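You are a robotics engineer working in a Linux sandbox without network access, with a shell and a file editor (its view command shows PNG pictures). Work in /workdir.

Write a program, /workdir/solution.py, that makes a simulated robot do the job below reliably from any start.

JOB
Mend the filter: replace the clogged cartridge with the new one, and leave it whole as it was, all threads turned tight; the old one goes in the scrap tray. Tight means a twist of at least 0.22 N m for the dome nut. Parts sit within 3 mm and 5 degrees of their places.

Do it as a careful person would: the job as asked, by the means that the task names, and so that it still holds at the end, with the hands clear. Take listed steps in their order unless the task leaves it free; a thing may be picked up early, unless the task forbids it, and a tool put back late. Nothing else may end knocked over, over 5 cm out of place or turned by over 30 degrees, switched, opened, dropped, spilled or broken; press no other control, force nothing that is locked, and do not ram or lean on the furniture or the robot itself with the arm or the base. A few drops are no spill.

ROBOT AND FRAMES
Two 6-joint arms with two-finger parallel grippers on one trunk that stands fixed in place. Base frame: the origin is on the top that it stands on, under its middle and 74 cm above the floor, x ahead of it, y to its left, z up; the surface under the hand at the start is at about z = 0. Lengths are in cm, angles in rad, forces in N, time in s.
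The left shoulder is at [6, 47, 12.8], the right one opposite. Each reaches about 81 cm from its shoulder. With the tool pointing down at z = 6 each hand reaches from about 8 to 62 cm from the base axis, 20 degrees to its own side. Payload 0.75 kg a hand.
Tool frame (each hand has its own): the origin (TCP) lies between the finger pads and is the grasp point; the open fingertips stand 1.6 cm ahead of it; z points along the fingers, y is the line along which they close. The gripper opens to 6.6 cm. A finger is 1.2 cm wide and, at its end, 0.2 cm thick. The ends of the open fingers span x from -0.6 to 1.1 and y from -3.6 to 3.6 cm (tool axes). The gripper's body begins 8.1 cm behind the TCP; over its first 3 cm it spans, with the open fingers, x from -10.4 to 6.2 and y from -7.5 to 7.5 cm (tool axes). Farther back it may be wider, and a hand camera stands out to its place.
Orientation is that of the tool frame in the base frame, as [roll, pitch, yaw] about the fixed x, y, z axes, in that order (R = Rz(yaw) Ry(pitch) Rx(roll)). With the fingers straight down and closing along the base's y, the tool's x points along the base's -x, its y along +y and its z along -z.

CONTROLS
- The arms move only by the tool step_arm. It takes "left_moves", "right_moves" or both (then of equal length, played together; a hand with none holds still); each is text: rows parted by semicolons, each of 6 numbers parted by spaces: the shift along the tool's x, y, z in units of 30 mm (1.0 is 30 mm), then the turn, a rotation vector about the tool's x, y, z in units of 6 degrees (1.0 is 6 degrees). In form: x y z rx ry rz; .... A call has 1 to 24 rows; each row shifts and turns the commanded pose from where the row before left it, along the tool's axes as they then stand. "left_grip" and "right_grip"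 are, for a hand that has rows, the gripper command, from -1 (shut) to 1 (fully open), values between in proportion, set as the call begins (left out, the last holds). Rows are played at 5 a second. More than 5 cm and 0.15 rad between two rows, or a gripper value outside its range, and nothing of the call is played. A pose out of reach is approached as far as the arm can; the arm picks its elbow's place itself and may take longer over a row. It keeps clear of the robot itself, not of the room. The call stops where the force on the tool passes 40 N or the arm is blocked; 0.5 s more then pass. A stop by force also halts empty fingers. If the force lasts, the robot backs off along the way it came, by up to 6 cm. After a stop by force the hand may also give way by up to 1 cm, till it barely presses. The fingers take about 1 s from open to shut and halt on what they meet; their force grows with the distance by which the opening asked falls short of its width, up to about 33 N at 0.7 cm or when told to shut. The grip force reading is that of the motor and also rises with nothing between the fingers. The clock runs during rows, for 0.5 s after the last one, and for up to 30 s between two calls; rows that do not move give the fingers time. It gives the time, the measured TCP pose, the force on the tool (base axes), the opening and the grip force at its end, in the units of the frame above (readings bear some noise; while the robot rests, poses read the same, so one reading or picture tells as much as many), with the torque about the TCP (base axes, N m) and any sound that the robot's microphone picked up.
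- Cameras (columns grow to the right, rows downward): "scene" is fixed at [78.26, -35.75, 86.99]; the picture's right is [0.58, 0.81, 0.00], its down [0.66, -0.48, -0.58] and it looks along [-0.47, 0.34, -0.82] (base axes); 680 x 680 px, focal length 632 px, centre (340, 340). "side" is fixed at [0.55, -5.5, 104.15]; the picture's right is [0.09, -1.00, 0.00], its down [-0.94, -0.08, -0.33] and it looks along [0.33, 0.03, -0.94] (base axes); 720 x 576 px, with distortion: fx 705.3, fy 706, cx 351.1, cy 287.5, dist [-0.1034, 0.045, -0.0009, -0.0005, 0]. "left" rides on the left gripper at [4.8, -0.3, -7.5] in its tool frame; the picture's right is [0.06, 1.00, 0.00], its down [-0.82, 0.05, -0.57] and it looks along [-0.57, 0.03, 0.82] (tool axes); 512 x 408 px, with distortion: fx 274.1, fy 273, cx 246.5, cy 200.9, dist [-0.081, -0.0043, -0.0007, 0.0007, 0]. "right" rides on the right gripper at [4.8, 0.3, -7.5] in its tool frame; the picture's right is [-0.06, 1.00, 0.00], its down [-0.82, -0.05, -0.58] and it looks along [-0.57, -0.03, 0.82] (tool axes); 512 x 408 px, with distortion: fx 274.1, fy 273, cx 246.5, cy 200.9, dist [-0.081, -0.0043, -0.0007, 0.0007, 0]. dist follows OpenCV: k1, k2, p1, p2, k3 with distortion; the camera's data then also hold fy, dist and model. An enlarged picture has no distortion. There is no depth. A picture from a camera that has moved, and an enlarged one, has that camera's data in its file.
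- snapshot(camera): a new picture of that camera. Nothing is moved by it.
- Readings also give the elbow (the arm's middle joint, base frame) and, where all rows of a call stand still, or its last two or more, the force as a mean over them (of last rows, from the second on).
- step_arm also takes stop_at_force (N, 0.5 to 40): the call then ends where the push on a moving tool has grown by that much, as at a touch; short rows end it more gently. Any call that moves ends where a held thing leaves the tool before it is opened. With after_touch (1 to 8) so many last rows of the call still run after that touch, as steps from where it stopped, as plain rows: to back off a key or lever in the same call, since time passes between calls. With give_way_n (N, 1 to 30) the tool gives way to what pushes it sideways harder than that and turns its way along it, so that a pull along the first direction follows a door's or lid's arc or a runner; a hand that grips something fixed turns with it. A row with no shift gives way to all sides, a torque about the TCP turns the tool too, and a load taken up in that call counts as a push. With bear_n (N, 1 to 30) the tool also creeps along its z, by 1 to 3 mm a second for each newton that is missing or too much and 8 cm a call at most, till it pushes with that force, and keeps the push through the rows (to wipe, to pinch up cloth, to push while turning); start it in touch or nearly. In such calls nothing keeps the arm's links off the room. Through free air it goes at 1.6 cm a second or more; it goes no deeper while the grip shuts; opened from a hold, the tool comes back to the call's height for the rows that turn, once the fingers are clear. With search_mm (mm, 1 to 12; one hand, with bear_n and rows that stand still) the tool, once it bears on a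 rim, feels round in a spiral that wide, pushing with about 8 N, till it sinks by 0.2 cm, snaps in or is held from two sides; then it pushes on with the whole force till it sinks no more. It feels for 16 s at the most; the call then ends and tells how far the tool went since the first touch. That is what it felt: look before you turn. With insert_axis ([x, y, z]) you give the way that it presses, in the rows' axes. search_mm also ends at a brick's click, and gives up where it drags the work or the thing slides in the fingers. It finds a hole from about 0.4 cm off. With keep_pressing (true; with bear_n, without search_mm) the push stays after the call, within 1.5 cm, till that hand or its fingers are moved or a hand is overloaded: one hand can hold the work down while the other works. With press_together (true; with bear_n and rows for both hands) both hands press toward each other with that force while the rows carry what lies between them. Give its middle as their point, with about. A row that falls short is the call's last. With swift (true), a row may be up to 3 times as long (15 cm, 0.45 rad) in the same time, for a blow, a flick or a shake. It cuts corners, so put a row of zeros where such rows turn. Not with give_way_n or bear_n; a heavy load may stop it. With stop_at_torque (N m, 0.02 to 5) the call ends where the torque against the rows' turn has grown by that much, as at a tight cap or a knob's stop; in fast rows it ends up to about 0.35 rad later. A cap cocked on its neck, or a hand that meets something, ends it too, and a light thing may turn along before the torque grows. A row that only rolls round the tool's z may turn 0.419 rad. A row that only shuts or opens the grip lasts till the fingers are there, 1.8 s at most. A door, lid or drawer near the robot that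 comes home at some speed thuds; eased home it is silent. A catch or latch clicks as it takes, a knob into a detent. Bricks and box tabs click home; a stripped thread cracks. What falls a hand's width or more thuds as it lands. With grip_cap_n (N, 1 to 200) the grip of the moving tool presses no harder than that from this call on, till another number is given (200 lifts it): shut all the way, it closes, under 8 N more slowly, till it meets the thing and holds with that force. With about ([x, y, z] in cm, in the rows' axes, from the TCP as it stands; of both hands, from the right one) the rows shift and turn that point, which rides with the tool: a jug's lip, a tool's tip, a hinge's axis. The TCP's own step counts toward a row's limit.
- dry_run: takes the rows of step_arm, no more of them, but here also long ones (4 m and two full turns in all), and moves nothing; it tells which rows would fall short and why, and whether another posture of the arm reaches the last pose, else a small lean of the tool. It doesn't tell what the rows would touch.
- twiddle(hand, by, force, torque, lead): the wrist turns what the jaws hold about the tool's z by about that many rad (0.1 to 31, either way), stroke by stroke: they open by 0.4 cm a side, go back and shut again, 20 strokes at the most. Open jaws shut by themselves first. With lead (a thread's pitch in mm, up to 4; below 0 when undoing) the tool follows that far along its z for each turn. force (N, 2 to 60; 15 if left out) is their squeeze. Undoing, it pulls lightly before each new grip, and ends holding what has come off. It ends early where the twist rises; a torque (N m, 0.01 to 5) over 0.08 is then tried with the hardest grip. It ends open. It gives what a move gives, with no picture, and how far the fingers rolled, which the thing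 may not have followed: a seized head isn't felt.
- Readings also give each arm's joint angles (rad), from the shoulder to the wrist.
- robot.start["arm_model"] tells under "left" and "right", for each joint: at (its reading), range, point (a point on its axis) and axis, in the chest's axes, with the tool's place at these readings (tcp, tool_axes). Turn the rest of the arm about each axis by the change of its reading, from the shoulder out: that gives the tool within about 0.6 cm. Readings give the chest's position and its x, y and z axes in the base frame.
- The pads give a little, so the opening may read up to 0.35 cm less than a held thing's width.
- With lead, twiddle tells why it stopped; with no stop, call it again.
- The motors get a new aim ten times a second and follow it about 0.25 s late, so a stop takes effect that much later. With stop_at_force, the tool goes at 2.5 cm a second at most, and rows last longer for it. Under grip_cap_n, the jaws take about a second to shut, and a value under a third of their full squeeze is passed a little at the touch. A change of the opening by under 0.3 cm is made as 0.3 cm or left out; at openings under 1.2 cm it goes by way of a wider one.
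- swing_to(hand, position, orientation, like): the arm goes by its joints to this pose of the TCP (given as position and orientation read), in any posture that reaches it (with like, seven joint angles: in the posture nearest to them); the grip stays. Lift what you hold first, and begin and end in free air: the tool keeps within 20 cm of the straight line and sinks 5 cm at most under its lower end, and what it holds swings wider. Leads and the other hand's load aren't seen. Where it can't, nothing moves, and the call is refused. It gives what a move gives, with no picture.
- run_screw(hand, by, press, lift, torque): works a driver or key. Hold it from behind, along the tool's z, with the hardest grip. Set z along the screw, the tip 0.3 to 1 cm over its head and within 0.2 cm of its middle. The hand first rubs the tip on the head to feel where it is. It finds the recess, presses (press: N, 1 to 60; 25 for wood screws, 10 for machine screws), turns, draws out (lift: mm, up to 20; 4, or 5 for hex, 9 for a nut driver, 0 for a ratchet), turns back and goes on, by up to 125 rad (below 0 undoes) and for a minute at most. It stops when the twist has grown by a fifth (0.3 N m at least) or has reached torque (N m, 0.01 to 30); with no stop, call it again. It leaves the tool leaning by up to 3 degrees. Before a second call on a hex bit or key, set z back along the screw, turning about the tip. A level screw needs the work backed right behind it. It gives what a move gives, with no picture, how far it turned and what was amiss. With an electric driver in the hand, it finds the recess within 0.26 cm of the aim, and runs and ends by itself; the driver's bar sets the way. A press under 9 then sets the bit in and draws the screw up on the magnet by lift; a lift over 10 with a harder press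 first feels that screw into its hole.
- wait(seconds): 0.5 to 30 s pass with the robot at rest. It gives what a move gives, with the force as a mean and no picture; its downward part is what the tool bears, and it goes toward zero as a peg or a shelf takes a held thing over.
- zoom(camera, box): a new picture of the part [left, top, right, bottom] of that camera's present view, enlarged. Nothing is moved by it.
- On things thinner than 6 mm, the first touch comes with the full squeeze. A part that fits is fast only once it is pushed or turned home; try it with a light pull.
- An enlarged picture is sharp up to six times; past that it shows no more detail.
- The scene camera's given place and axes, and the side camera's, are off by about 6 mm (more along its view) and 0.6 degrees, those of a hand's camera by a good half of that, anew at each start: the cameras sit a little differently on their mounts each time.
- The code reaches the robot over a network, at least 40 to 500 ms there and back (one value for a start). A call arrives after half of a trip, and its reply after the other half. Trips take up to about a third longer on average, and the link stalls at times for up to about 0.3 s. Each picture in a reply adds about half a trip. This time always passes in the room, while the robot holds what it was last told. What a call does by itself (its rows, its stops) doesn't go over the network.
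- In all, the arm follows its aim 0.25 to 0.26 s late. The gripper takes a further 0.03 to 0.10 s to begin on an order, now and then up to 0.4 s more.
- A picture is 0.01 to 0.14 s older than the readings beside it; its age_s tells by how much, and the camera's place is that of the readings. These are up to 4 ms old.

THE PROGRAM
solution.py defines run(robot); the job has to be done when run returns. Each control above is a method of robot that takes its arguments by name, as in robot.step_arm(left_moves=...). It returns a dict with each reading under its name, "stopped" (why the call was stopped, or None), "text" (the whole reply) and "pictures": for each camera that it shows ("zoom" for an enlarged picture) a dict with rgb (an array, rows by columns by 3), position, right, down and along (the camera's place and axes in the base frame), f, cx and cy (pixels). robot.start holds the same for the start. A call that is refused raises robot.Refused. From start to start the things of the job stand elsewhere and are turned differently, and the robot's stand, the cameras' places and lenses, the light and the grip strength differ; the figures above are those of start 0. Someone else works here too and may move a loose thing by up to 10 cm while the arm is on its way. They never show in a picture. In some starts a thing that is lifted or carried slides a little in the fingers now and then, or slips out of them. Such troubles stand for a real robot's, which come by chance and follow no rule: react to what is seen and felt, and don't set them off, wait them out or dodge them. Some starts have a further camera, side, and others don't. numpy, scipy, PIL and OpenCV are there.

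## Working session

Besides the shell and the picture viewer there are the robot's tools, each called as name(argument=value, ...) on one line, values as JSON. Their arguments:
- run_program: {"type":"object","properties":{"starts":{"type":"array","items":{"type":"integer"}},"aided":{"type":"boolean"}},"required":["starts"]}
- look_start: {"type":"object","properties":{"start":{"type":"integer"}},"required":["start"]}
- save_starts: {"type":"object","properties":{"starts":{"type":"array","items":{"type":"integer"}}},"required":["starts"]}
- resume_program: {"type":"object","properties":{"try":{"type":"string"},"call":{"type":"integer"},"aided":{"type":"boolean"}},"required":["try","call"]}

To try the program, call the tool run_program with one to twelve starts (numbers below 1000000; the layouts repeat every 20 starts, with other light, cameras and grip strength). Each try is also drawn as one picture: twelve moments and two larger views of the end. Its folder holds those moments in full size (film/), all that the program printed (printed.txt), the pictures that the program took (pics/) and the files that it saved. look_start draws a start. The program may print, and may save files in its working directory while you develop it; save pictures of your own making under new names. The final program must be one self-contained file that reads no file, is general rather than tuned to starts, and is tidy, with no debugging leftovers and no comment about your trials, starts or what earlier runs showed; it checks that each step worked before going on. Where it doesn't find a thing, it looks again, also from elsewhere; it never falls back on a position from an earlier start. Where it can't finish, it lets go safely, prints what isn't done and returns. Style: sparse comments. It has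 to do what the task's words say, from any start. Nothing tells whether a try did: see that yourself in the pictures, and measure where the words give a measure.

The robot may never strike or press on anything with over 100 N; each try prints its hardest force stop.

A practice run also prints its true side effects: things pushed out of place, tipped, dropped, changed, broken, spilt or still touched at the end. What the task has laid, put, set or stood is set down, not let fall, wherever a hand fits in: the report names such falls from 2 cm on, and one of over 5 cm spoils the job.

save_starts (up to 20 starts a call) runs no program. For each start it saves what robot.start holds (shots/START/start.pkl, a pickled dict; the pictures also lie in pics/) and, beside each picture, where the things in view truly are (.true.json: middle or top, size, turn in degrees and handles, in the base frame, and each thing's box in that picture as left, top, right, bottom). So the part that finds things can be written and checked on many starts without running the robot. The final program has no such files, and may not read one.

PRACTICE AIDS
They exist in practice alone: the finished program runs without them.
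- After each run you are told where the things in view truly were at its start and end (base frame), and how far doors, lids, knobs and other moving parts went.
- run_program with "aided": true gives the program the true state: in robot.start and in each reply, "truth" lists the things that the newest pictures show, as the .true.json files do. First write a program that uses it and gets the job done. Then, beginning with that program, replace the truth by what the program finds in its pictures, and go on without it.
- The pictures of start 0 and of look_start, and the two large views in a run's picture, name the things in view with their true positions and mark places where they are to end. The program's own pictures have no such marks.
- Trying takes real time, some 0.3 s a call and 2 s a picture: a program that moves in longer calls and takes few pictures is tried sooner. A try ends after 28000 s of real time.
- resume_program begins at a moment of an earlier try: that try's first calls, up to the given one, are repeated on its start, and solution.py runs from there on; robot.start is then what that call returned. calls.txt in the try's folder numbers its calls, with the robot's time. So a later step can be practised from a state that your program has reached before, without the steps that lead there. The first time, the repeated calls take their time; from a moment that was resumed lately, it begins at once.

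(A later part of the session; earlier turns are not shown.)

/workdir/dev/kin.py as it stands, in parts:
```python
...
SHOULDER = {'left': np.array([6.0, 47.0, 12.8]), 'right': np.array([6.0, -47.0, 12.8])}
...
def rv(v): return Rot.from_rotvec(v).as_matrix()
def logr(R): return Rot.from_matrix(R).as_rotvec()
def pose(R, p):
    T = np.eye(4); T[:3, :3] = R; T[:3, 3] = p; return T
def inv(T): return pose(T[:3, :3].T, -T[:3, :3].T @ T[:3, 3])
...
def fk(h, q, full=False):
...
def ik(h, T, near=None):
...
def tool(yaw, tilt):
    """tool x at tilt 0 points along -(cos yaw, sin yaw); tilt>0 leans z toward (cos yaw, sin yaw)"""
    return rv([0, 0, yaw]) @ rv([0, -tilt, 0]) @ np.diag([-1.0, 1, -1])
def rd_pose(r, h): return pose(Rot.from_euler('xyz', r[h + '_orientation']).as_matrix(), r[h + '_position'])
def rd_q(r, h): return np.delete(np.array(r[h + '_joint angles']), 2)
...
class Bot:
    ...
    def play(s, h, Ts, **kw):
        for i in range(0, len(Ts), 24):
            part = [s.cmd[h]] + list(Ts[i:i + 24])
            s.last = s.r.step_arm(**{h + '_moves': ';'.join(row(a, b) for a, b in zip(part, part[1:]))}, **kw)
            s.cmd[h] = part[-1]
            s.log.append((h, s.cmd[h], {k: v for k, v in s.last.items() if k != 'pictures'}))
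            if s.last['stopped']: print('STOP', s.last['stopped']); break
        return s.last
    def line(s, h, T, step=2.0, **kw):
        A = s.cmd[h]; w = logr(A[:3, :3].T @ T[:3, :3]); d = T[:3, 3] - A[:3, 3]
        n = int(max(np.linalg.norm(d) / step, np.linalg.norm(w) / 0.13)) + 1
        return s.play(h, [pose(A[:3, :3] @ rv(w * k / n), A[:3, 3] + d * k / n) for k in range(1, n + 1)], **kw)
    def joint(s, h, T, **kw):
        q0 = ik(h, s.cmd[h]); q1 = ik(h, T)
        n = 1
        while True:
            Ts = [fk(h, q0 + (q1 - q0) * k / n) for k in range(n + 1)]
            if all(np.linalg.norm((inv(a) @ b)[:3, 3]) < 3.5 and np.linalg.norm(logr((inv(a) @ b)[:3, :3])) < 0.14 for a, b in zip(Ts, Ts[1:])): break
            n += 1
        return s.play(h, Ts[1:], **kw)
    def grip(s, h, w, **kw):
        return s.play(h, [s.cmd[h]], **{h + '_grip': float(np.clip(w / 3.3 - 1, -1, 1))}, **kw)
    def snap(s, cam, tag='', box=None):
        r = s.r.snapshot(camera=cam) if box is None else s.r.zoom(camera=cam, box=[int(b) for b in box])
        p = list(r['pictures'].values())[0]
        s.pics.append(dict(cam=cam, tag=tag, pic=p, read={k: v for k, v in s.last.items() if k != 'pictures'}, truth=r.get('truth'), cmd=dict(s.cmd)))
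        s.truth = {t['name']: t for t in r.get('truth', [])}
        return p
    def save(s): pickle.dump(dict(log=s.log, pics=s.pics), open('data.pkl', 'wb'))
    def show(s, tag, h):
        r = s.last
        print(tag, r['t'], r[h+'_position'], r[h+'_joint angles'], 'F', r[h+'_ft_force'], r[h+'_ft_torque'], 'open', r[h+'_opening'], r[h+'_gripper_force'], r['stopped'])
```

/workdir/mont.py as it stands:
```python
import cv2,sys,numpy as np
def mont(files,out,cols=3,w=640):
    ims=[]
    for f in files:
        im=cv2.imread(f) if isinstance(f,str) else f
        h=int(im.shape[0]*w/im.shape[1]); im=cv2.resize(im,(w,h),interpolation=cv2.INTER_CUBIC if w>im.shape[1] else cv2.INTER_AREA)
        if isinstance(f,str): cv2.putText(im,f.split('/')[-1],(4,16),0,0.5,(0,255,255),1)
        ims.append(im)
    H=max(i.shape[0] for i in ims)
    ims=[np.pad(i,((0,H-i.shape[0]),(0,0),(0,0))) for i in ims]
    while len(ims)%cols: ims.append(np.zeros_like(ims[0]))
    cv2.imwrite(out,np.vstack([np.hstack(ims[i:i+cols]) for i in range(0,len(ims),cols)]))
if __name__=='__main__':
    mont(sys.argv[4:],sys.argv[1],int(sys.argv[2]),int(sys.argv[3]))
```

```bash
cd /workdir; python3 -c "import matplotlib; print(matplotlib.__version__)"; cat > /tmp/a.py <<'E'
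exec(open('dev/kin.py').read())
import glob
np.set_printoptions(precision=4,suppress=True,linewidth=200)
W=300
img=np.full((W*6,W*6,3),255,np.uint8)
for k,d in enumerate(sorted(glob.glob('runs/*'))[-2:]):
    L=[l for l in pickle.load(open(d+'/data.pkl','rb'))['log'] if l[0]=='right']
    h='right'
    qc=np.array([ik(h,l[1]) for l in L]); q=np.array([rd_q(l[2],h) for l in L])
    tau=np.array([fk(h,rd_q(l[2],h),True)[1].T@np.r_[np.array(l[2][h+'_ft_force'])/100,l[2][h+'_ft_torque']] for l in L])
    lag=qc-q; dq=np.diff(qc,axis=0,prepend=qc[:1])
    for j in range(6):
        A=np.c_[tau[:,j],np.ones(len(q))]; c=np.linalg.lstsq(A,lag[:,j],rcond=None)[0]
        print(j,'kp',-1/c[0],'off',c[1],'res',np.std(lag[:,j]-A@c),'tau',np.percentile(tau[:,j],[10,90]),'lag',np.percentile(lag[:,j],[10,90]))
        for i in range(len(q)):
            col=[(255,0,0),(0,150,0),(0,0,255)][min(i//38,2)]
            cv2.circle(img,(int(W*j+W/2+np.clip(dq[i,j],-.07,.07)*2000),int(W*3*k+W/2-lag[i,j]*4000)),2,col,-1)
            cv2.circle(img,(int(W*j+W/2+tau[i,j]/abs(tau[:,j]).max()*140),int(W*(3*k+1)+W/2-lag[i,j]*4000)),2,col,-1)
            cv2.circle(img,(int(W*j+i*2.4),int(W*(3*k+2)+W/2-(lag[i,j]-c[0]*tau[i,j])*4000)),2,col,-1)
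img[W//2::W]=200; img[::W]=0; img[:,::W]=0
cv2.imwrite('my/a.png',img)
E
python3 /tmp/a.py
```

```text
0 kp 434.77936606285596 off -0.0012450789711726516 res 0.003700651425988826 tau [-0.4556  0.4   ] lag [-0.0063  0.0031]
1 kp 307.96388307845785 off -0.009275019441651074 res 0.01437432083564057 tau [-1.5846  2.5703] lag [-0.0367  0.0066]
2 kp 724.3932736997709 off 0.004393177907487575 res 0.014277886618344228 tau [-3.1376  3.3669] lag [-0.0133  0.0276]
3 kp 192.94591303630332 off -0.0026682043119180985 res 0.009091333189531477 tau [-0.1942  0.2115] lag [-0.0139  0.0099]
4 kp 1300.3704689724536 off -0.0036286603216844687 res 0.009269788524196057 tau [-2.2933  2.1565] lag [-0.0169  0.0063]
5 kp 35.118917364334365 off -0.00014984390621573126 res 0.005970836856837895 tau [-0.0714  0.0986] lag [-0.0072  0.0074]
0 kp -21415.388452412764 off 0.0017442637601696824 res 0.0033289977643455415 tau [-0.4448  0.578 ] lag [-0.0034  0.0058]
1 kp 324.8033147067624 off -0.010269520954958132 res 0.012310967668817258 tau [-1.3314  2.5247] lag [-0.029   0.0048]
2 kp 673.7906139325328 off 0.001836866317513436 res 0.007384909922746049 tau [-3.5017  3.5062] lag [-0.0094  0.0119]
3 kp 366.631076021879 off -0.014050842354121728 res 0.01115791276454373 tau [-0.1823  0.2445] lag [-0.0274  0.0024]
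4 kp 1370.7326721410357 off -0.003344776846605433 res 0.0074536909156201914 tau [-2.9337  2.4751] lag [-0.0121  0.0083]
5 kp 44.53760390099741 off 0.005471717240147778 res 0.0079031720848295 tau [-0.0682  0.0908] lag [-0.0034  0.0172]Traceback (most recent call last):
  File "<string>", line 1, in <module>
    import matplotlib; print(matplotlib.__version__)
    ^^^^^^^^^^^^^^^^^
ModuleNotFoundError: No module named 'matplotlib'
```

View /workdir/my/a.png

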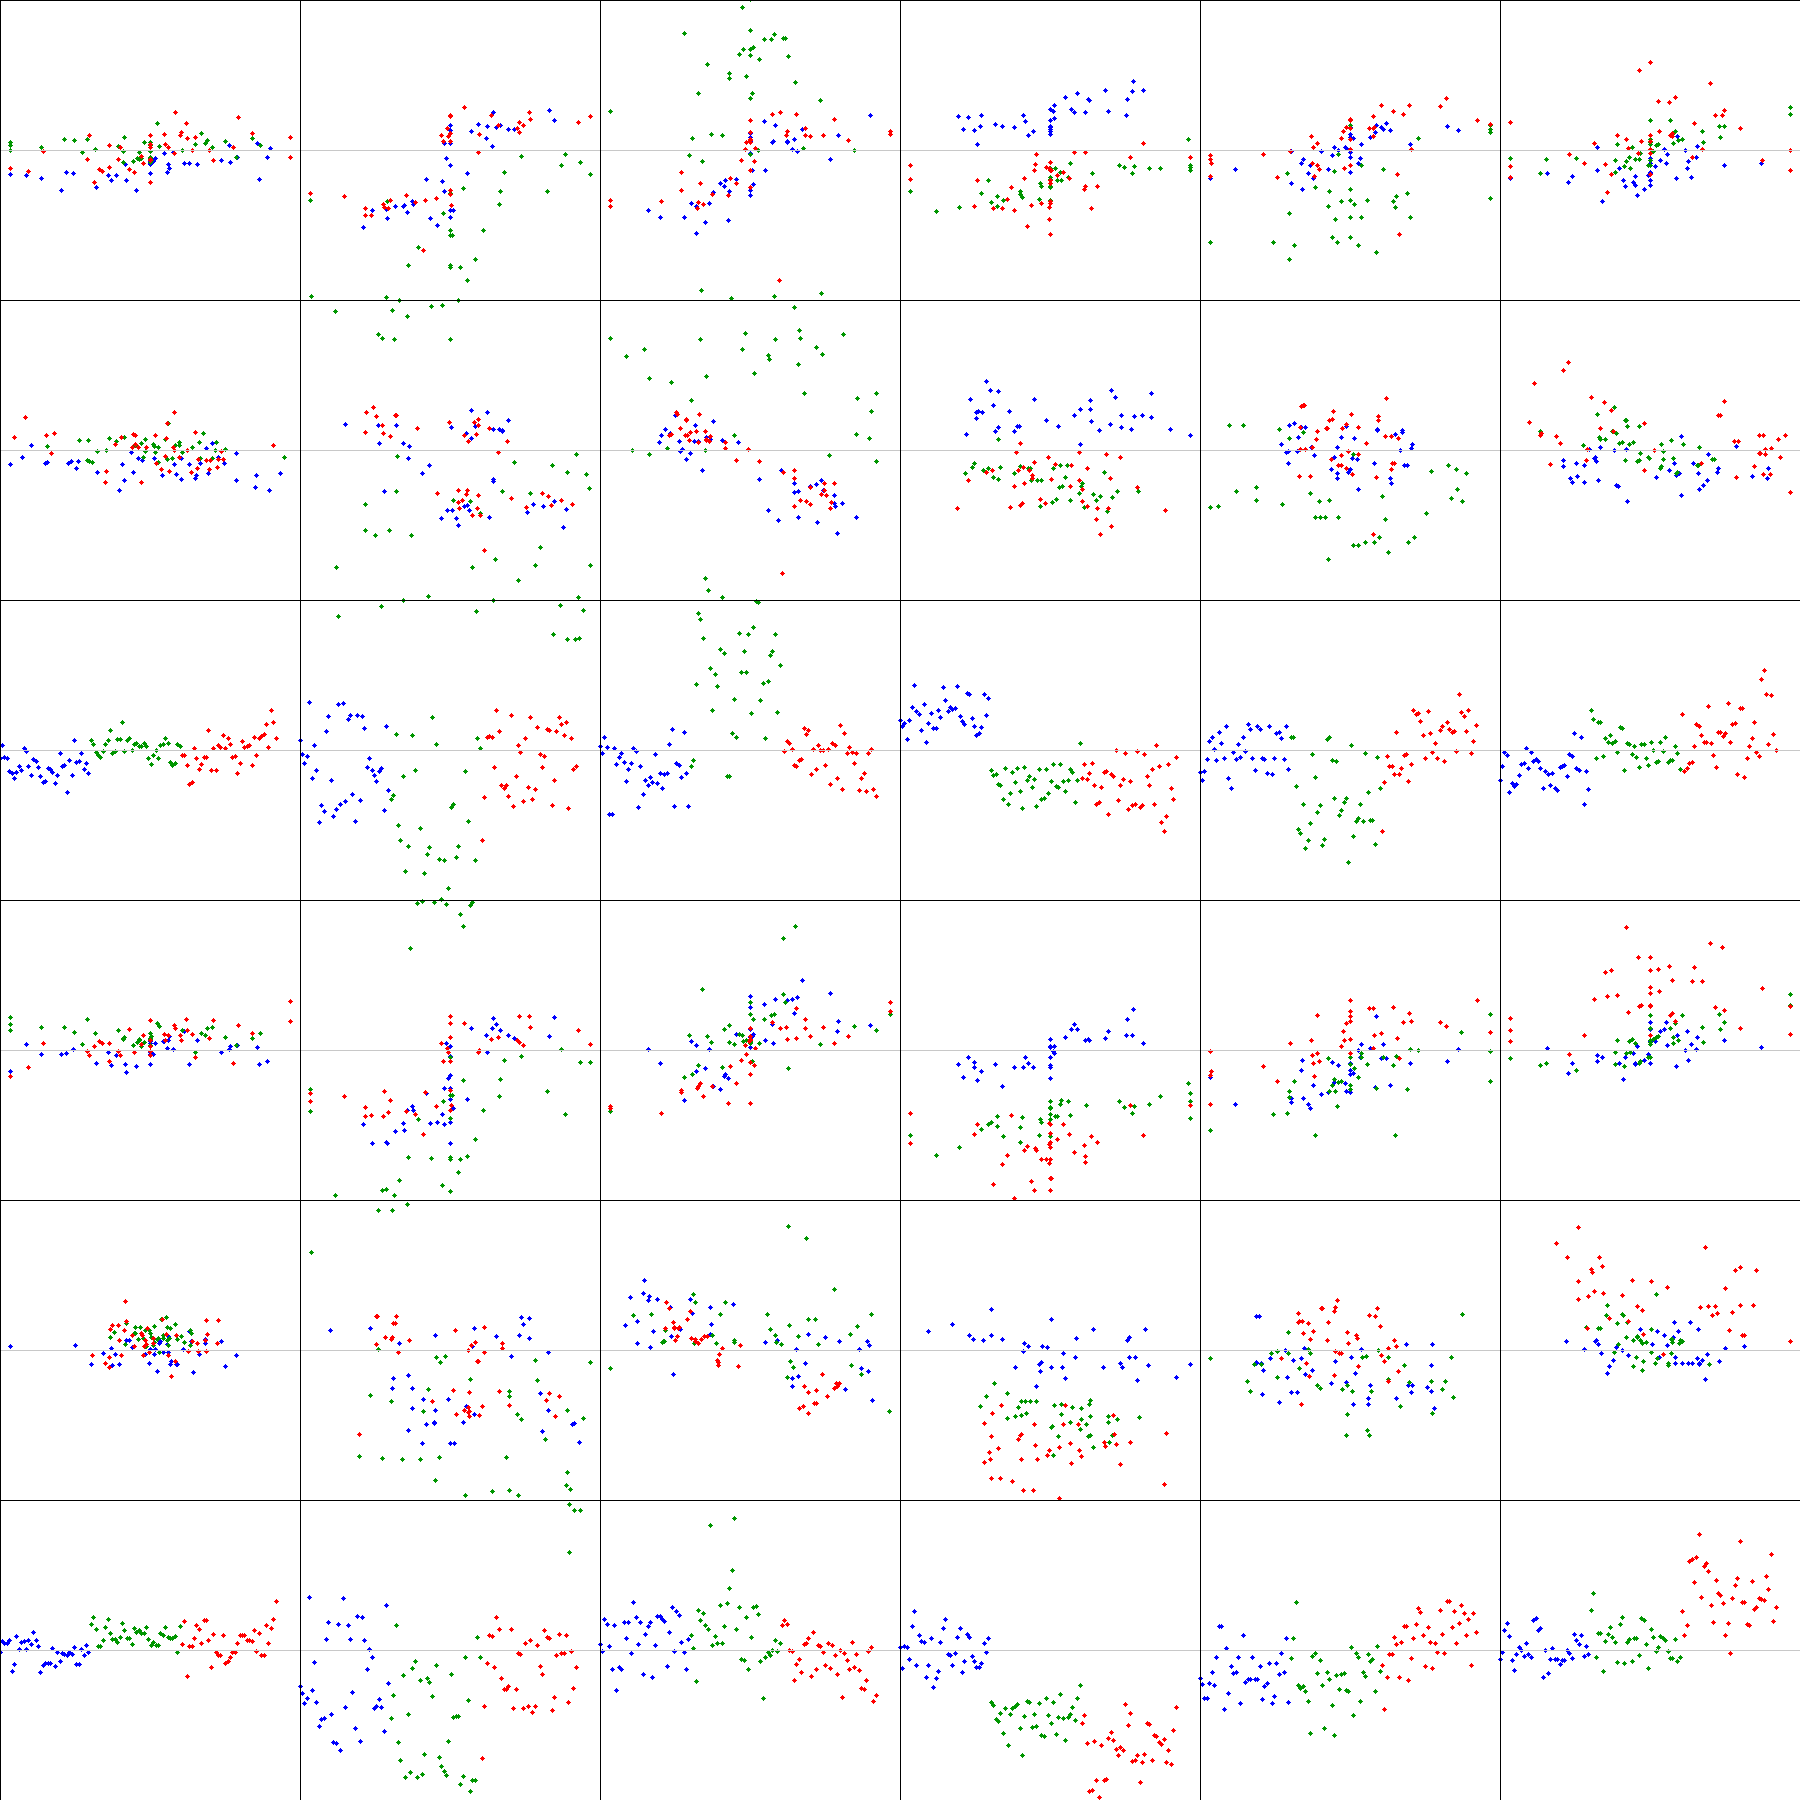

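```bash
cd /workdir; cat > /tmp/a.py <<'E'
exec(open('dev/kin.py').read())
import glob
from scipy.optimize import least_squares
np.set_printoptions(precision=4,suppress=True,linewidth=200)
W=300
img=np.full((W*6,W*6,3),255,np.uint8)
for k,d in enumerate(['runs/006_start17','runs/006_start3']):
    st=pickle.load(open('shots/%s/start.pkl'%d.split('start')[1],'rb'))
    L=[l for l in pickle.load(open(d+'/data.pkl','rb'))['log'] if l[0]=='right']
    h='right'; T0=rd_pose(st,h)
    C=[T0]+[l[1] for l in L]; M=[T0]+[rd_pose(l[2],h) for l in L]
    q=np.array([rd_q(l[2],h) for l in L]); J=[fk(h,x,True)[1] for x in q]
    tau=np.array([J[i].T@np.r_[np.array(l[2][h+'_ft_force'])/100,l[2][h+'_ft_torque']] for i,l in enumerate(L)])
    qc0=np.array([ik(h,c) for c in C]); dq=np.diff(qc0,axis=0)
    def cmds(x,mode):
        c=pose(rv(x[3:6])@T0[:3,:3],T0[:3,3]+x[:3]); out=[]
        for i in range(len(L)):
            D=inv(C[i])@C[i+1]
            if mode==0: c=c@D
            else:
                R=M[i][:3,:3]; c=pose(R@D[:3,:3]@R.T@c[:3,:3],c[:3,3]+R@D[:3,3])
            out.append(c)
        return out
    def lags(x,mode):
        return np.array([np.r_[c[:3,3]-m[:3,3],logr(c[:3,:3]@m[:3,:3].T)] for c,m in zip(cmds(x,mode),M[1:])])
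    def res(x,mode):
        e=lags(x,mode); l=np.zeros(6); out=[]
        for i in range(len(L)):
            l=np.clip(l+dq[i],-abs(x[6:12]),abs(x[6:12])); out.append((e[i]-J[i]@(l+np.r_[0,x[12:14],0,0,0]))*[1,1,1,30,30,30])
        return np.ravel(out)
    best=None
    for mode in (0,1):
        r=least_squares(res,np.r_[np.zeros(6),.002,.01,.007,.003,.003,.003,0,0],args=(mode,),x_scale=np.r_[1,1,1,np.ones(11)*.02],max_nfev=15)
        print(d,mode,r.x,r.fun.reshape(-1,6).std(0),Rot.from_matrix(rv(r.x[3:6])@T0[:3,:3]).as_euler('xyz'),T0[:3,3]+r.x[:3])
        if best is None or r.cost<best[0].cost: best=(r,mode)
    e=lags(best[0].x,best[1]); lag=np.array([np.linalg.solve(J[i],e[i]) for i in range(len(L))])
    for j in range(6):
        for i in range(len(q)):
            col=[(255,0,0),(0,150,0),(0,0,255)][min(i//38,2)]
            cv2.circle(img,(int(W*j+W/2+np.clip(dq[i,j],-.07,.07)*2000),int(W*3*k+W/2-lag[i,j]*5000)),2,col,-1)
            cv2.circle(img,(int(W*j+W/2+tau[i,j]/abs(tau[:,j]).max()*140),int(W*(3*k+1)+W/2-lag[i,j]*5000)),2,col,-1)
            cv2.circle(img,(int(W*j+i*2.4),int(W*(3*k+2)+W/2-(lag[i,j])*5000)),2,col,-1)
img[W//2::W]=200; img[::W]=0; img[:,::W]=0
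cv2.imwrite('my/a.png',cv2.resize(img,(1200,1200),interpolation=cv2.INTER_AREA))
E
time python3 /tmp/a.py
```

```text
runs/006_start17 0 [-0.1624 -0.0885  0.4615  0.0085 -0.0104  0.0013  0.002   0.0117  0.0068  0.0027  0.0037  0.0023 -0.0206 -0.0017] [0.0914 0.1235 0.2501 0.091  0.1941 0.0766] [-3.1414 -0.0006 -3.1386] [ 31.5376 -27.3485  29.6815]
runs/006_start17 1 [ 0.0962  0.1196 -1.4719  0.0331 -0.0322  0.0027  0.0015  0.0136  0.0068  0.0032  0.0029  0.0024 -0.0058  0.0197] [0.2474 0.3005 0.4255 0.2704 0.3237 0.346 ] [ 3.1171  0.0213 -3.1375] [ 31.7962 -27.1404  27.7481]
runs/006_start3 0 [-0.2143 -0.147   0.9098  0.0161 -0.0081  0.0001  0.0015  0.0122  0.0077  0.003   0.004   0.0029 -0.0261  0.0002] [0.0999 0.1237 0.2178 0.0866 0.2071 0.0884] [ 3.1401 -0.0009 -3.1378] [27.0457 -9.627  29.9698]
runs/006_start3 1 [ 0.1248  0.1815 -1.6046  0.0382 -0.029  -0.0017  0.0008  0.0151  0.0085  0.0039  0.0029  0.0028 -0.0012  0.0146] [0.1619 0.1985 0.5764 0.2926 0.2881 0.3869] [ 3.1181  0.0201 -3.1399] [27.3848 -9.2985 27.4554]
real	0m4.433s
user	0m8.120s
sys	0m0.052s
```

View /workdir/my/a.png

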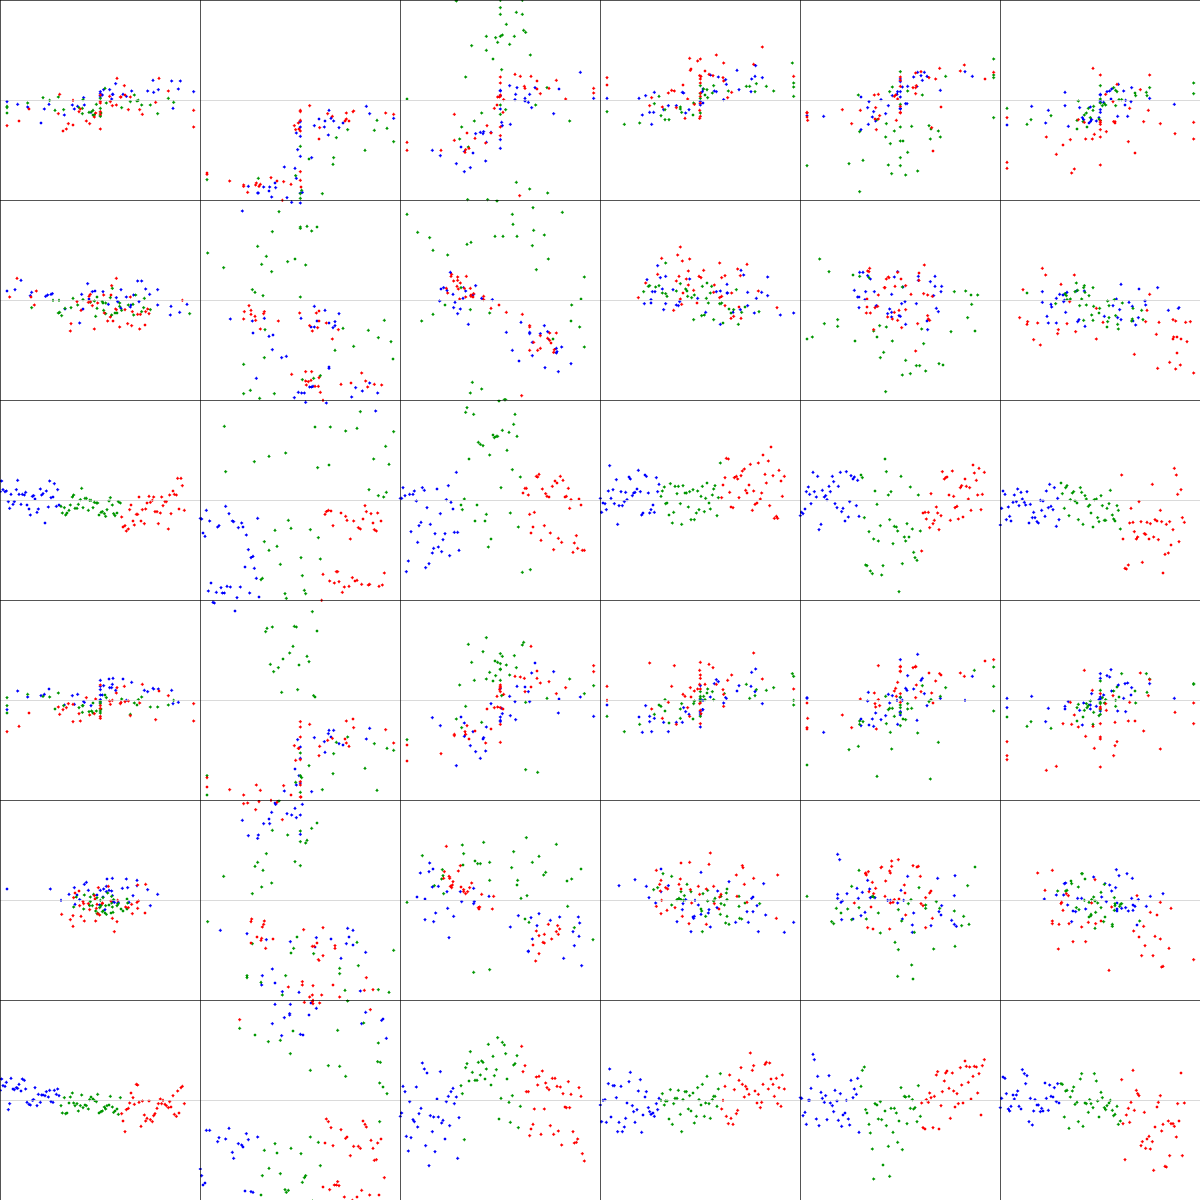

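```bash
cd /workdir; cat >> dev/kin.py <<'E'
    def sync(s, h):
        q = rd_q(s.last, h); T = rd_pose(s.last, h)
        q2 = q.copy(); q2[1] -= 0.018
        s.cmd[h] = fk(h, q2) @ inv(fk(h, q)) @ T
    def settle(s, h, T, n=5, tol=0.1):
        for i in range(n):
            M = rd_pose(s.last, h); e = T[:3, 3] - M[:3, 3]; w = logr(T[:3, :3] @ M[:3, :3].T)
            if np.linalg.norm(e) < tol and np.linalg.norm(w) < 0.012: break
            s.line(h, pose(rv(w * 0.8) @ s.cmd[h][:3, :3], s.cmd[h][:3, 3] + e * 0.8))
    def go(s, h, T, n=5, **kw):
        M = rd_pose(s.last, h)
        s.line(h, pose(T[:3, :3] @ M[:3, :3].T @ s.cmd[h][:3, :3], s.cmd[h][:3, 3] + T[:3, 3] - M[:3, 3]), **kw)
        s.settle(h, T, n)
    def tr(s, *names):
        s.snap('scene', 'truth'); s.pics.pop()
        for n, t in s.truth.items():
            if any(k in n for k in names): print('    TRUE', n, t['centre'], t['yaw'], t['tilt'])
E
cat > dev/e3.py <<'E'
def run(robot):
    b=Bot(robot); T={t['name']:t for t in robot.start['truth']}
    for h in SHOULDER: b.cmd[h]=pose(tool(0,0),b.cmd[h][:3,3]+[0,0,0.85])
    F=np.array(T['filter head']['centre'][:2]+[0])
    b.joint('left',pose(tool(0,0),[24,50,32]))
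    h='right'; d=F-SHOULDER[h]; az=np.arctan2(d[1],d[0])
    R=tool(az,0)
    b.joint(h,pose(R,F+[0,0,24])); b.grip(h,5)
    b.go(h,pose(R,F+[0,0,19])); b.snap(h)
    b.go(h,pose(R,F+[0,0,16.6])); b.show('at',h); b.snap(h); b.snap(h,'z',[100,0,400,240])
    print([ (t['name'],t.get('centre')) for t in b.last['truth']])
    for i in range(5):
        t0=time.time()
        b.last=robot.twiddle(hand=h,by=-6.3,force=30,lead=-1.5)
        print([l for l in b.last['text'].split('\n') if not l.startswith(('left','chest'))],time.time()-t0)
        b.tr('nut','dome','head'); b.snap(h)
        if b.last[h+'_gripper_force']>3: break
    b.save()
E
cat dev/kin.py dev/e3.py > solution.py
```

```text
(no output)
```

run_program(starts=[17], aided=true)

```text
start 17: the program ran to its end; ended at 213 s after 30 calls; force stops 0; side effects: wf nut is still touched; picture: runs/007_start17/film.png
truly, at the start (base frame, cm): filter head middle [31.5, -8.2, 8.0], turned -67.0 degrees; new cartridge middle [27.1, 14.2, 4.0], turned -102.0 degrees; pressure disc middle [31.5, -8.2, 13.4], turned -67.0 degrees; filter dome middle [31.5, -8.2, 9.4], turned -67.0 degrees; dome nut middle [31.5, -8.2, 15.4], turned -67.0 degrees; clogged cartridge middle [31.5, -8.2, 8.8], turned -67.0 degrees; scrap top [30.1, -31.6, 0.4], turned -122.0 degrees; scrap tray middle [30.1, -31.6, 1.8], turned -122.0 degrees; filter leaflet middle [53.4, 21.9, 13.3], turned -87.0 degrees
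truly, at the end (base frame, cm): filter head middle [31.5, -8.2, 8.0], turned -67.0 degrees; new cartridge middle [27.1, 14.2, 4.0], turned -102.0 degrees; pressure disc middle [31.5, -8.2, 13.4], turned -67.0 degrees; filter dome middle [31.5, -8.2, 9.4], turned -67.0 degrees; dome nut middle [31.5, -8.2, 15.7], turned 163.0 degrees; clogged cartridge middle [31.5, -8.2, 8.8], turned -67.0 degrees; scrap top [30.1, -31.6, 0.4], turned -122.0 degrees; scrap tray middle [30.1, -31.6, 1.8], turned -122.0 degrees; filter leaflet middle [53.4, 21.9, 13.3], turned -87.0 degrees
[31.5, -8.2, 9.4]), ('dome nut', [31.5, -8.2, 15.4]), ('clogged cartridge', [31.5, -8.2, 8.8]), ('scrap', None), ('scrap tray', [30.1, -31.6, 1.8]), ('filter leaflet', [53.4, 21.9, 13.3])]
['t: 79.7', 'right_position: [31.48, -8.31, 16.56]', 'right_orientation: [3.131, 0.012, -0.396]', 'right_ft_force: [-1.7, -4.6, -1.6]', 'right_mean force: [-2.17, -3.34, -1.93]', 'right_ft_torque: [0.16, -0.19, 0.0]', 'right_opening: 5.02', 'right_gripper_force: 0.0', 'right_joint angles: [0.984, 0.379, 0.0, 1.257, 0.009, 1.518, -1.761]', 'right_elbow: [15.21, -33.11, 38.48]', 'fingers rolled: -6.301', 'strokes: 6'] 115.98092818260193
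    TRUE filter head [31.5, -8.2, 8.0] -67.0 0
    TRUE filter dome [31.5, -8.2, 9.4] -67.0 0
    TRUE dome nut [31.5, -8.2, 15.5] -68.0 0
['t: 114.4', 'right_position: [31.53, -8.3, 16.62]', 'right_orientation: [3.138, 0.018, 0.431]', 'right_ft_force: [-2.9, -3.0, -1.6]', 'right_mean force: [-1.78, -2.91, -1.88]', 'right_ft_torque: [0.18, -0.18, 0.01]', 'right_opening: 4.97', 'right_gripper_force: 0.1', 'right_joint angles: [0.984, 0.384, 0.0, 1.248, 0.005, 1.527, -2.59]', 'right_elbow: [15.3, -32.99, 38.4]', 'fingers rolled: -6.301', 'strokes: 3'] 68.42111706733704
    TRUE filter head [31.5, -8.2, 8.0] -67.0 0
    TRUE filter dome [31.5, -8.2, 9.4] -67.0 0
    TRUE dome nut [31.5, -8.2, 15.6] -68.0 0
['t: 183.8', 'right_position: [31.47, -8.33, 16.88]', 'right_orientation: [3.133, 0.026, 0.398]', 'right_ft_force: [-3.6, -6.5, -3.4]', 'right_mean force: [-4.44, -6.0, -3.59]', 'right_ft_torque: [0.22, -0.16, 0.01]', 'right_opening: 5.07', 'right_gripper_force: 0.1', 'right_joint angles: [0.984, 0.387, 0.0, 1.232, 0.007, 1.548, -2.557]', 'right_elbow: [15.3, -33.03, 38.29]', 'fingers rolled: -3.787', 'strokes: 6'] 117.31152844429016
    TRUE filter head [31.5, -8.2, 8.0] -67.0 0
    TRUE filter dome [31.5, -8.2, 9.4] -67.0 0
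    TRUE dome nut [31.5, -8.2, 15.7] 146.0 0
['t: 212.2', 'right_position: [31.46, -8.31, 16.98]', 'right_orientation: [3.132, 0.026, 0.381]', 'right_ft_force: [-0.6, 0.0, -0.4]', 'right_ft_torque: [0.31, -0.08, -0.03]', 'right_opening: 3.2', 'right_gripper_force: 33.0', 'right_joint angles: [0.986, 0.389, 0.0, 1.227, 0.005, 1.553, -2.538]', 'right_elbow: [15.3, -32.92, 38.28]', 'fingers rolled: -0.279', 'strokes: 3', 'stopped: the arm has no room for the strokes'] 47.60924243927002
    TRUE filter head [31.5, -8.2, 8.0] -67.0 0
    TRUE filter dome [31.5, -8.2, 9.4] -67.0 0
    TRUE dome nut [31.5, -8.2, 15.7] 163.0 0
```

```bash
cd /workdir; d=$(ls -d runs/* | tail -1); head -c 3000 $d/printed.txt; python3 mont.py my/a.png 3 512 $(ls $d/pics/*.png | grep -v /000_ | grep -v scene | head -6)
```

```text
at 18.7 [31.49, -8.22, 16.52] [0.99, 0.375, 0.0, 1.262, -0.002, 1.508, 0.0] F [-7.4, -12.0, -4.1] [0.18, -0.18, 0.01] open 4.99 0.0 None
[('filter head', [31.5, -8.2, 8.0]), ('new cartridge', [27.1, 14.2, 4.0]), ('pressure disc', [31.5, -8.2, 13.4]), ('filter dome', [31.5, -8.2, 9.4]), ('dome nut', [31.5, -8.2, 15.4]), ('clogged cartridge', [31.5, -8.2, 8.8]), ('scrap', None), ('scrap tray', [30.1, -31.6, 1.8]), ('filter leaflet', [53.4, 21.9, 13.3])]
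['t: 79.7', 'right_position: [31.48, -8.31, 16.56]', 'right_orientation: [3.131, 0.012, -0.396]', 'right_ft_force: [-1.7, -4.6, -1.6]', 'right_mean force: [-2.17, -3.34, -1.93]', 'right_ft_torque: [0.16, -0.19, 0.0]', 'right_opening: 5.02', 'right_gripper_force: 0.0', 'right_joint angles: [0.984, 0.379, 0.0, 1.257, 0.009, 1.518, -1.761]', 'right_elbow: [15.21, -33.11, 38.48]', 'fingers rolled: -6.301', 'strokes: 6'] 115.98092818260193
    TRUE filter head [31.5, -8.2, 8.0] -67.0 0
    TRUE filter dome [31.5, -8.2, 9.4] -67.0 0
    TRUE dome nut [31.5, -8.2, 15.5] -68.0 0
['t: 114.4', 'right_position: [31.53, -8.3, 16.62]', 'right_orientation: [3.138, 0.018, 0.431]', 'right_ft_force: [-2.9, -3.0, -1.6]', 'right_mean force: [-1.78, -2.91, -1.88]', 'right_ft_torque: [0.18, -0.18, 0.01]', 'right_opening: 4.97', 'right_gripper_force: 0.1', 'right_joint angles: [0.984, 0.384, 0.0, 1.248, 0.005, 1.527, -2.59]', 'right_elbow: [15.3, -32.99, 38.4]', 'fingers rolled: -6.301', 'strokes: 3'] 68.42111706733704
    TRUE filter head [31.5, -8.2, 8.0] -67.0 0
    TRUE filter dome [31.5, -8.2, 9.4] -67.0 0
    TRUE dome nut [31.5, -8.2, 15.6] -68.0 0
['t: 183.8', 'right_position: [31.47, -8.33, 16.88]', 'right_orientation: [3.133, 0.026, 0.398]', 'right_ft_force: [-3.6, -6.5, -3.4]', 'right_mean force: [-4.44, -6.0, -3.59]', 'right_ft_torque: [0.22, -0.16, 0.01]', 'right_opening: 5.07', 'right_gripper_force: 0.1', 'right_joint angles: [0.984, 0.387, 0.0, 1.232, 0.007, 1.548, -2.557]', 'right_elbow: [15.3, -33.03, 38.29]', 'fingers rolled: -3.787', 'strokes: 6'] 117.31152844429016
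    TRUE filter head [31.5, -8.2, 8.0] -67.0 0
    TRUE filter dome [31.5, -8.2, 9.4] -67.0 0
    TRUE dome nut [31.5, -8.2, 15.7] 146.0 0
['t: 212.2', 'right_position: [31.46, -8.31, 16.98]', 'right_orientation: [3.132, 0.026, 0.381]', 'right_ft_force: [-0.6, 0.0, -0.4]', 'right_ft_torque: [0.31, -0.08, -0.03]', 'right_opening: 3.2', 'right_gripper_force: 33.0', 'right_joint angles: [0.986, 0.389, 0.0, 1.227, 0.005, 1.553, -2.538]', 'right_elbow: [15.3, -32.92, 38.28]', 'fingers rolled: -0.279', 'strokes: 3', 'stopped: the arm has no room for the strokes'] 47.60924243927002
    TRUE filter head [31.5, -8.2, 8.0] -67.0 0
    TRUE filter dome [31.5, -8.2, 9.4] -67.0 0
    TRUE dome nut [31.5, -8.2, 15.7] 163.0 0
```

View /workdir/my/a.png

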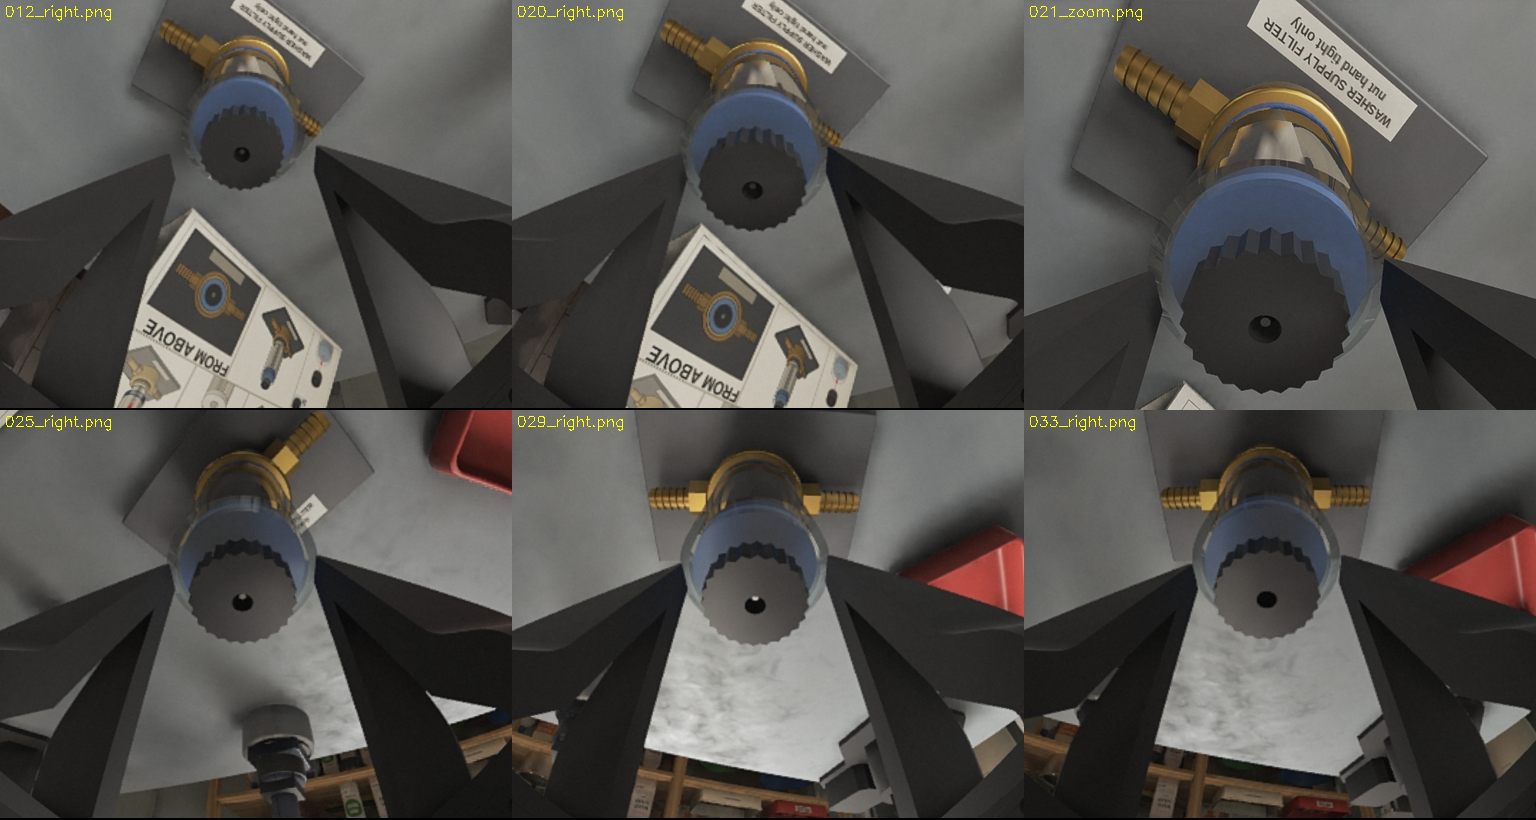

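```bash
cd /workdir; sed -n 14,24p runs/007_start17/calls.txt; cat > dev/e4.py <<'E'
def run(robot):
    b=Bot(robot); T={t['name']:t for t in robot.start['truth']}
    for h in SHOULDER: b.cmd[h]=pose(tool(0,0),b.cmd[h][:3,3]+[0,0,0.85])
    F=np.array(T['filter head']['centre'][:2]+[0])
    b.joint('left',pose(tool(0,0),[24,50,32]))
    h='right'; d=F-SHOULDER[h]; az=np.arctan2(d[1],d[0])
    R=tool(az-2.8,0)
    b.joint(h,pose(R,F+[0,0,24])); b.grip(h,4.6)
    b.go(h,pose(R,F+[0,0,19]))
    b.go(h,pose(R,F+[0,0,16.6])); b.show('at',h); b.snap(h)
    def roll(a,n,dz=0,**kw):
        A=b.cmd[h]
        b.play(h,[A@pose(rv([0,0,a*k/n]),[0,0,-dz*k/n]) for k in range(1,n+1)],**kw)
    for i in range(10):
        t0=time.time()
        b.grip(h,0); b.show('grip',h)
        if i==0:
            for k in range(5): roll(-0.08,1); b.show('brk',h); b.tr('nut','head')
            roll(-5.2,13)
        else: roll(-5.6,14)
        b.show('turned',h); b.tr('nut','dome','head')
        roll(0,2,1.0); b.show('pull',h); b.tr('nut','head')
        if b.truth['dome nut']['centre'][2]>15.4+0.1*(i+1)+0.25: break
        roll(0,2,-0.9); b.show('back',h)
        b.grip(h,4.6); roll(5.6,14); print(time.time()-t0)
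    roll(0,3,4.0); b.show('up',h); b.tr('nut'); b.snap(h); b.snap(h,'z',[130,0,370,230])
    b.save()
E
cat dev/kin.py dev/e4.py > solution.py
```

```text
14 16.6 s step_arm
15 17.7 s step_arm
16 18.7 s step_arm
17 19.1 s snapshot
18 19.6 s zoom
19 79.7 s twiddle
20 80.0 s snapshot
21 80.5 s snapshot
22 114.4 s twiddle
23 114.7 s snapshot
24 115.2 s snapshot
```

run_program(starts=[17], aided=true)

```text
start 17: the program ran to its end; ended at 115 s after 81 calls; force stops 0; side effects: wf nut is still touched; picture: runs/008_start17/film.png
truly, at the start (base frame, cm): filter head middle [31.5, -8.2, 8.0], turned -67.0 degrees; new cartridge middle [27.1, 14.2, 4.0], turned -102.0 degrees; pressure disc middle [31.5, -8.2, 13.4], turned -67.0 degrees; filter dome middle [31.5, -8.2, 9.4], turned -67.0 degrees; dome nut middle [31.5, -8.2, 15.4], turned -67.0 degrees; clogged cartridge middle [31.5, -8.2, 8.8], turned -67.0 degrees; scrap top [30.1, -31.6, 0.4], turned -122.0 degrees; scrap tray middle [30.1, -31.6, 1.8], turned -122.0 degrees; filter leaflet middle [53.4, 21.9, 13.3], turned -87.0 degrees
truly, at the end (base frame, cm): filter head middle [31.3, -8.2, 8.0], turned -62.0 degrees; new cartridge middle [27.1, 14.2, 4.0], turned -102.0 degrees; pressure disc middle [31.3, -8.1, 13.4], turned -61.0 degrees; filter dome middle [31.3, -8.2, 9.4], turned 14.0 degrees; dome nut middle [31.3, -8.4, 21.3], turned 3.0 degrees; clogged cartridge middle [31.3, -8.2, 8.8], turned -62.0 degrees; scrap top [30.1, -31.6, 0.4], turned -122.0 degrees; scrap tray middle [30.1, -31.6, 1.8], turned -122.0 degrees; filter leaflet middle [53.4, 21.9, 13.3], turned -87.0 degrees
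27, 0.03] open 3.22 32.6 None
38.253562927246094
grip 79.7 [31.5, -8.19, 16.46] [0.986, 0.389, 0.0, 1.244, 0.007, 1.527, 2.787] F [-1.6, -0.3, 0.3] [-0.13, 0.09, 0.06] open 3.2 33.6 None
turned 83.4 [31.57, -8.2, 16.54] [0.986, 0.387, 0.0, 1.246, 0.002, 1.525, -2.798] F [-3.1, -3.8, 0.3] [0.12, -0.21, -0.05] open 3.2 33.0 None
    TRUE filter head [31.5, -8.2, 8.0] -63.0 0
    TRUE filter dome [31.5, -8.2, 9.4] 56.0 0
    TRUE dome nut [31.5, -8.2, 15.9] 88.0 0
pull 85.3 [31.49, -8.27, 16.61] [0.988, 0.398, 0.0, 1.227, 0.003, 1.552, -2.803] F [-8.6, -10.9, -13.8] [0.32, -0.2, -0.02] open 3.2 32.6 None
    TRUE filter head [31.4, -8.3, 8.0] -63.0 0
    TRUE dome nut [31.4, -8.3, 15.9] 88.0 0
back 87.0 [31.58, -8.23, 16.55] [0.986, 0.4, 0.0, 1.227, 0.003, 1.548, -2.806] F [2.8, 5.2, 5.1] [-0.32, 0.26, -0.02] open 3.2 33.0 None
32.675713539123535
grip 93.2 [31.57, -7.96, 16.48] [0.988, 0.393, 0.0, 1.239, 0.007, 1.524, 2.791] F [-0.2, -0.2, 1.1] [0.34, -0.05, 0.04] open 3.2 33.2 None
turned 96.8 [31.77, -8.1, 16.6] [0.986, 0.389, 0.0, 1.239, 0.0, 1.522, -2.794] F [2.5, 3.3, -0.5] [-0.34, -0.03, -0.08] open 3.17 33.4 None
    TRUE filter head [31.5, -8.2, 8.0] -63.0 0
    TRUE filter dome [31.5, -8.2, 9.4] 13.0 0
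    TRUE dome nut [31.5, -8.2, 16.0] 49.0 0
pull 98.5 [31.31, -8.22, 16.72] [0.991, 0.389, 0.0, 1.236, 0.003, 1.545, -2.806] F [-7.1, -10.4, -18.5] [0.21, -0.33, 0.01] open 3.17 33.2 None
    TRUE filter head [31.2, -8.3, 8.1] -62.0 1
    TRUE dome nut [31.0, -8.4, 16.1] 50.0 1
back 100.2 [31.57, -8.1, 16.61] [0.988, 0.391, 0.0, 1.237, 0.003, 1.531, -2.806] F [4.2, 6.4, 2.5] [-0.03, 0.33, -0.02] open 3.17 33.3 None
29.606581687927246
grip 106.6 [31.33, -7.99, 16.59] [0.993, 0.389, 0.0, 1.239, 0.005, 1.529, 2.791] F [3.5, 7.8, 2.7] [-0.26, 0.09, 0.06] open 3.22 32.8 None
turned 110.2 [31.54, -8.04, 16.7] [0.988, 0.387, 0.0, 1.239, 0.003, 1.525, -2.803] F [-1.8, -1.3, 0.2] [-0.17, 0.03, -0.02] open 3.2 32.8 None
    TRUE filter head [31.3, -8.2, 8.0] -62.0 0
    TRUE filter dome [31.3, -8.2, 9.4] 14.0 0
    TRUE dome nut [31.3, -8.3, 16.1] 3.0 1
pull 111.9 [31.54, -8.17, 17.53] [0.988, 0.387, 0.0, 1.211, 0.003, 1.56, -2.808] F [-5.6, -8.4, -4.4] [0.25, -0.14, -0.03] open 3.2 32.9 None
    TRUE filter head [31.3, -8.2, 8.0] -62.0 0
    TRUE dome nut [31.3, -8.4, 16.9] 3.0 1
up 113.8 [31.56, -8.25, 21.83] [0.986, 0.387, 0.0, 1.066, 0.003, 1.698, -2.808] F [-8.7, -11.8, -6.1] [0.24, -0.11, 0.01] open 3.2 33.1 None
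    TRUE dome nut [31.3, -8.4, 21.2] 3.0 1
```

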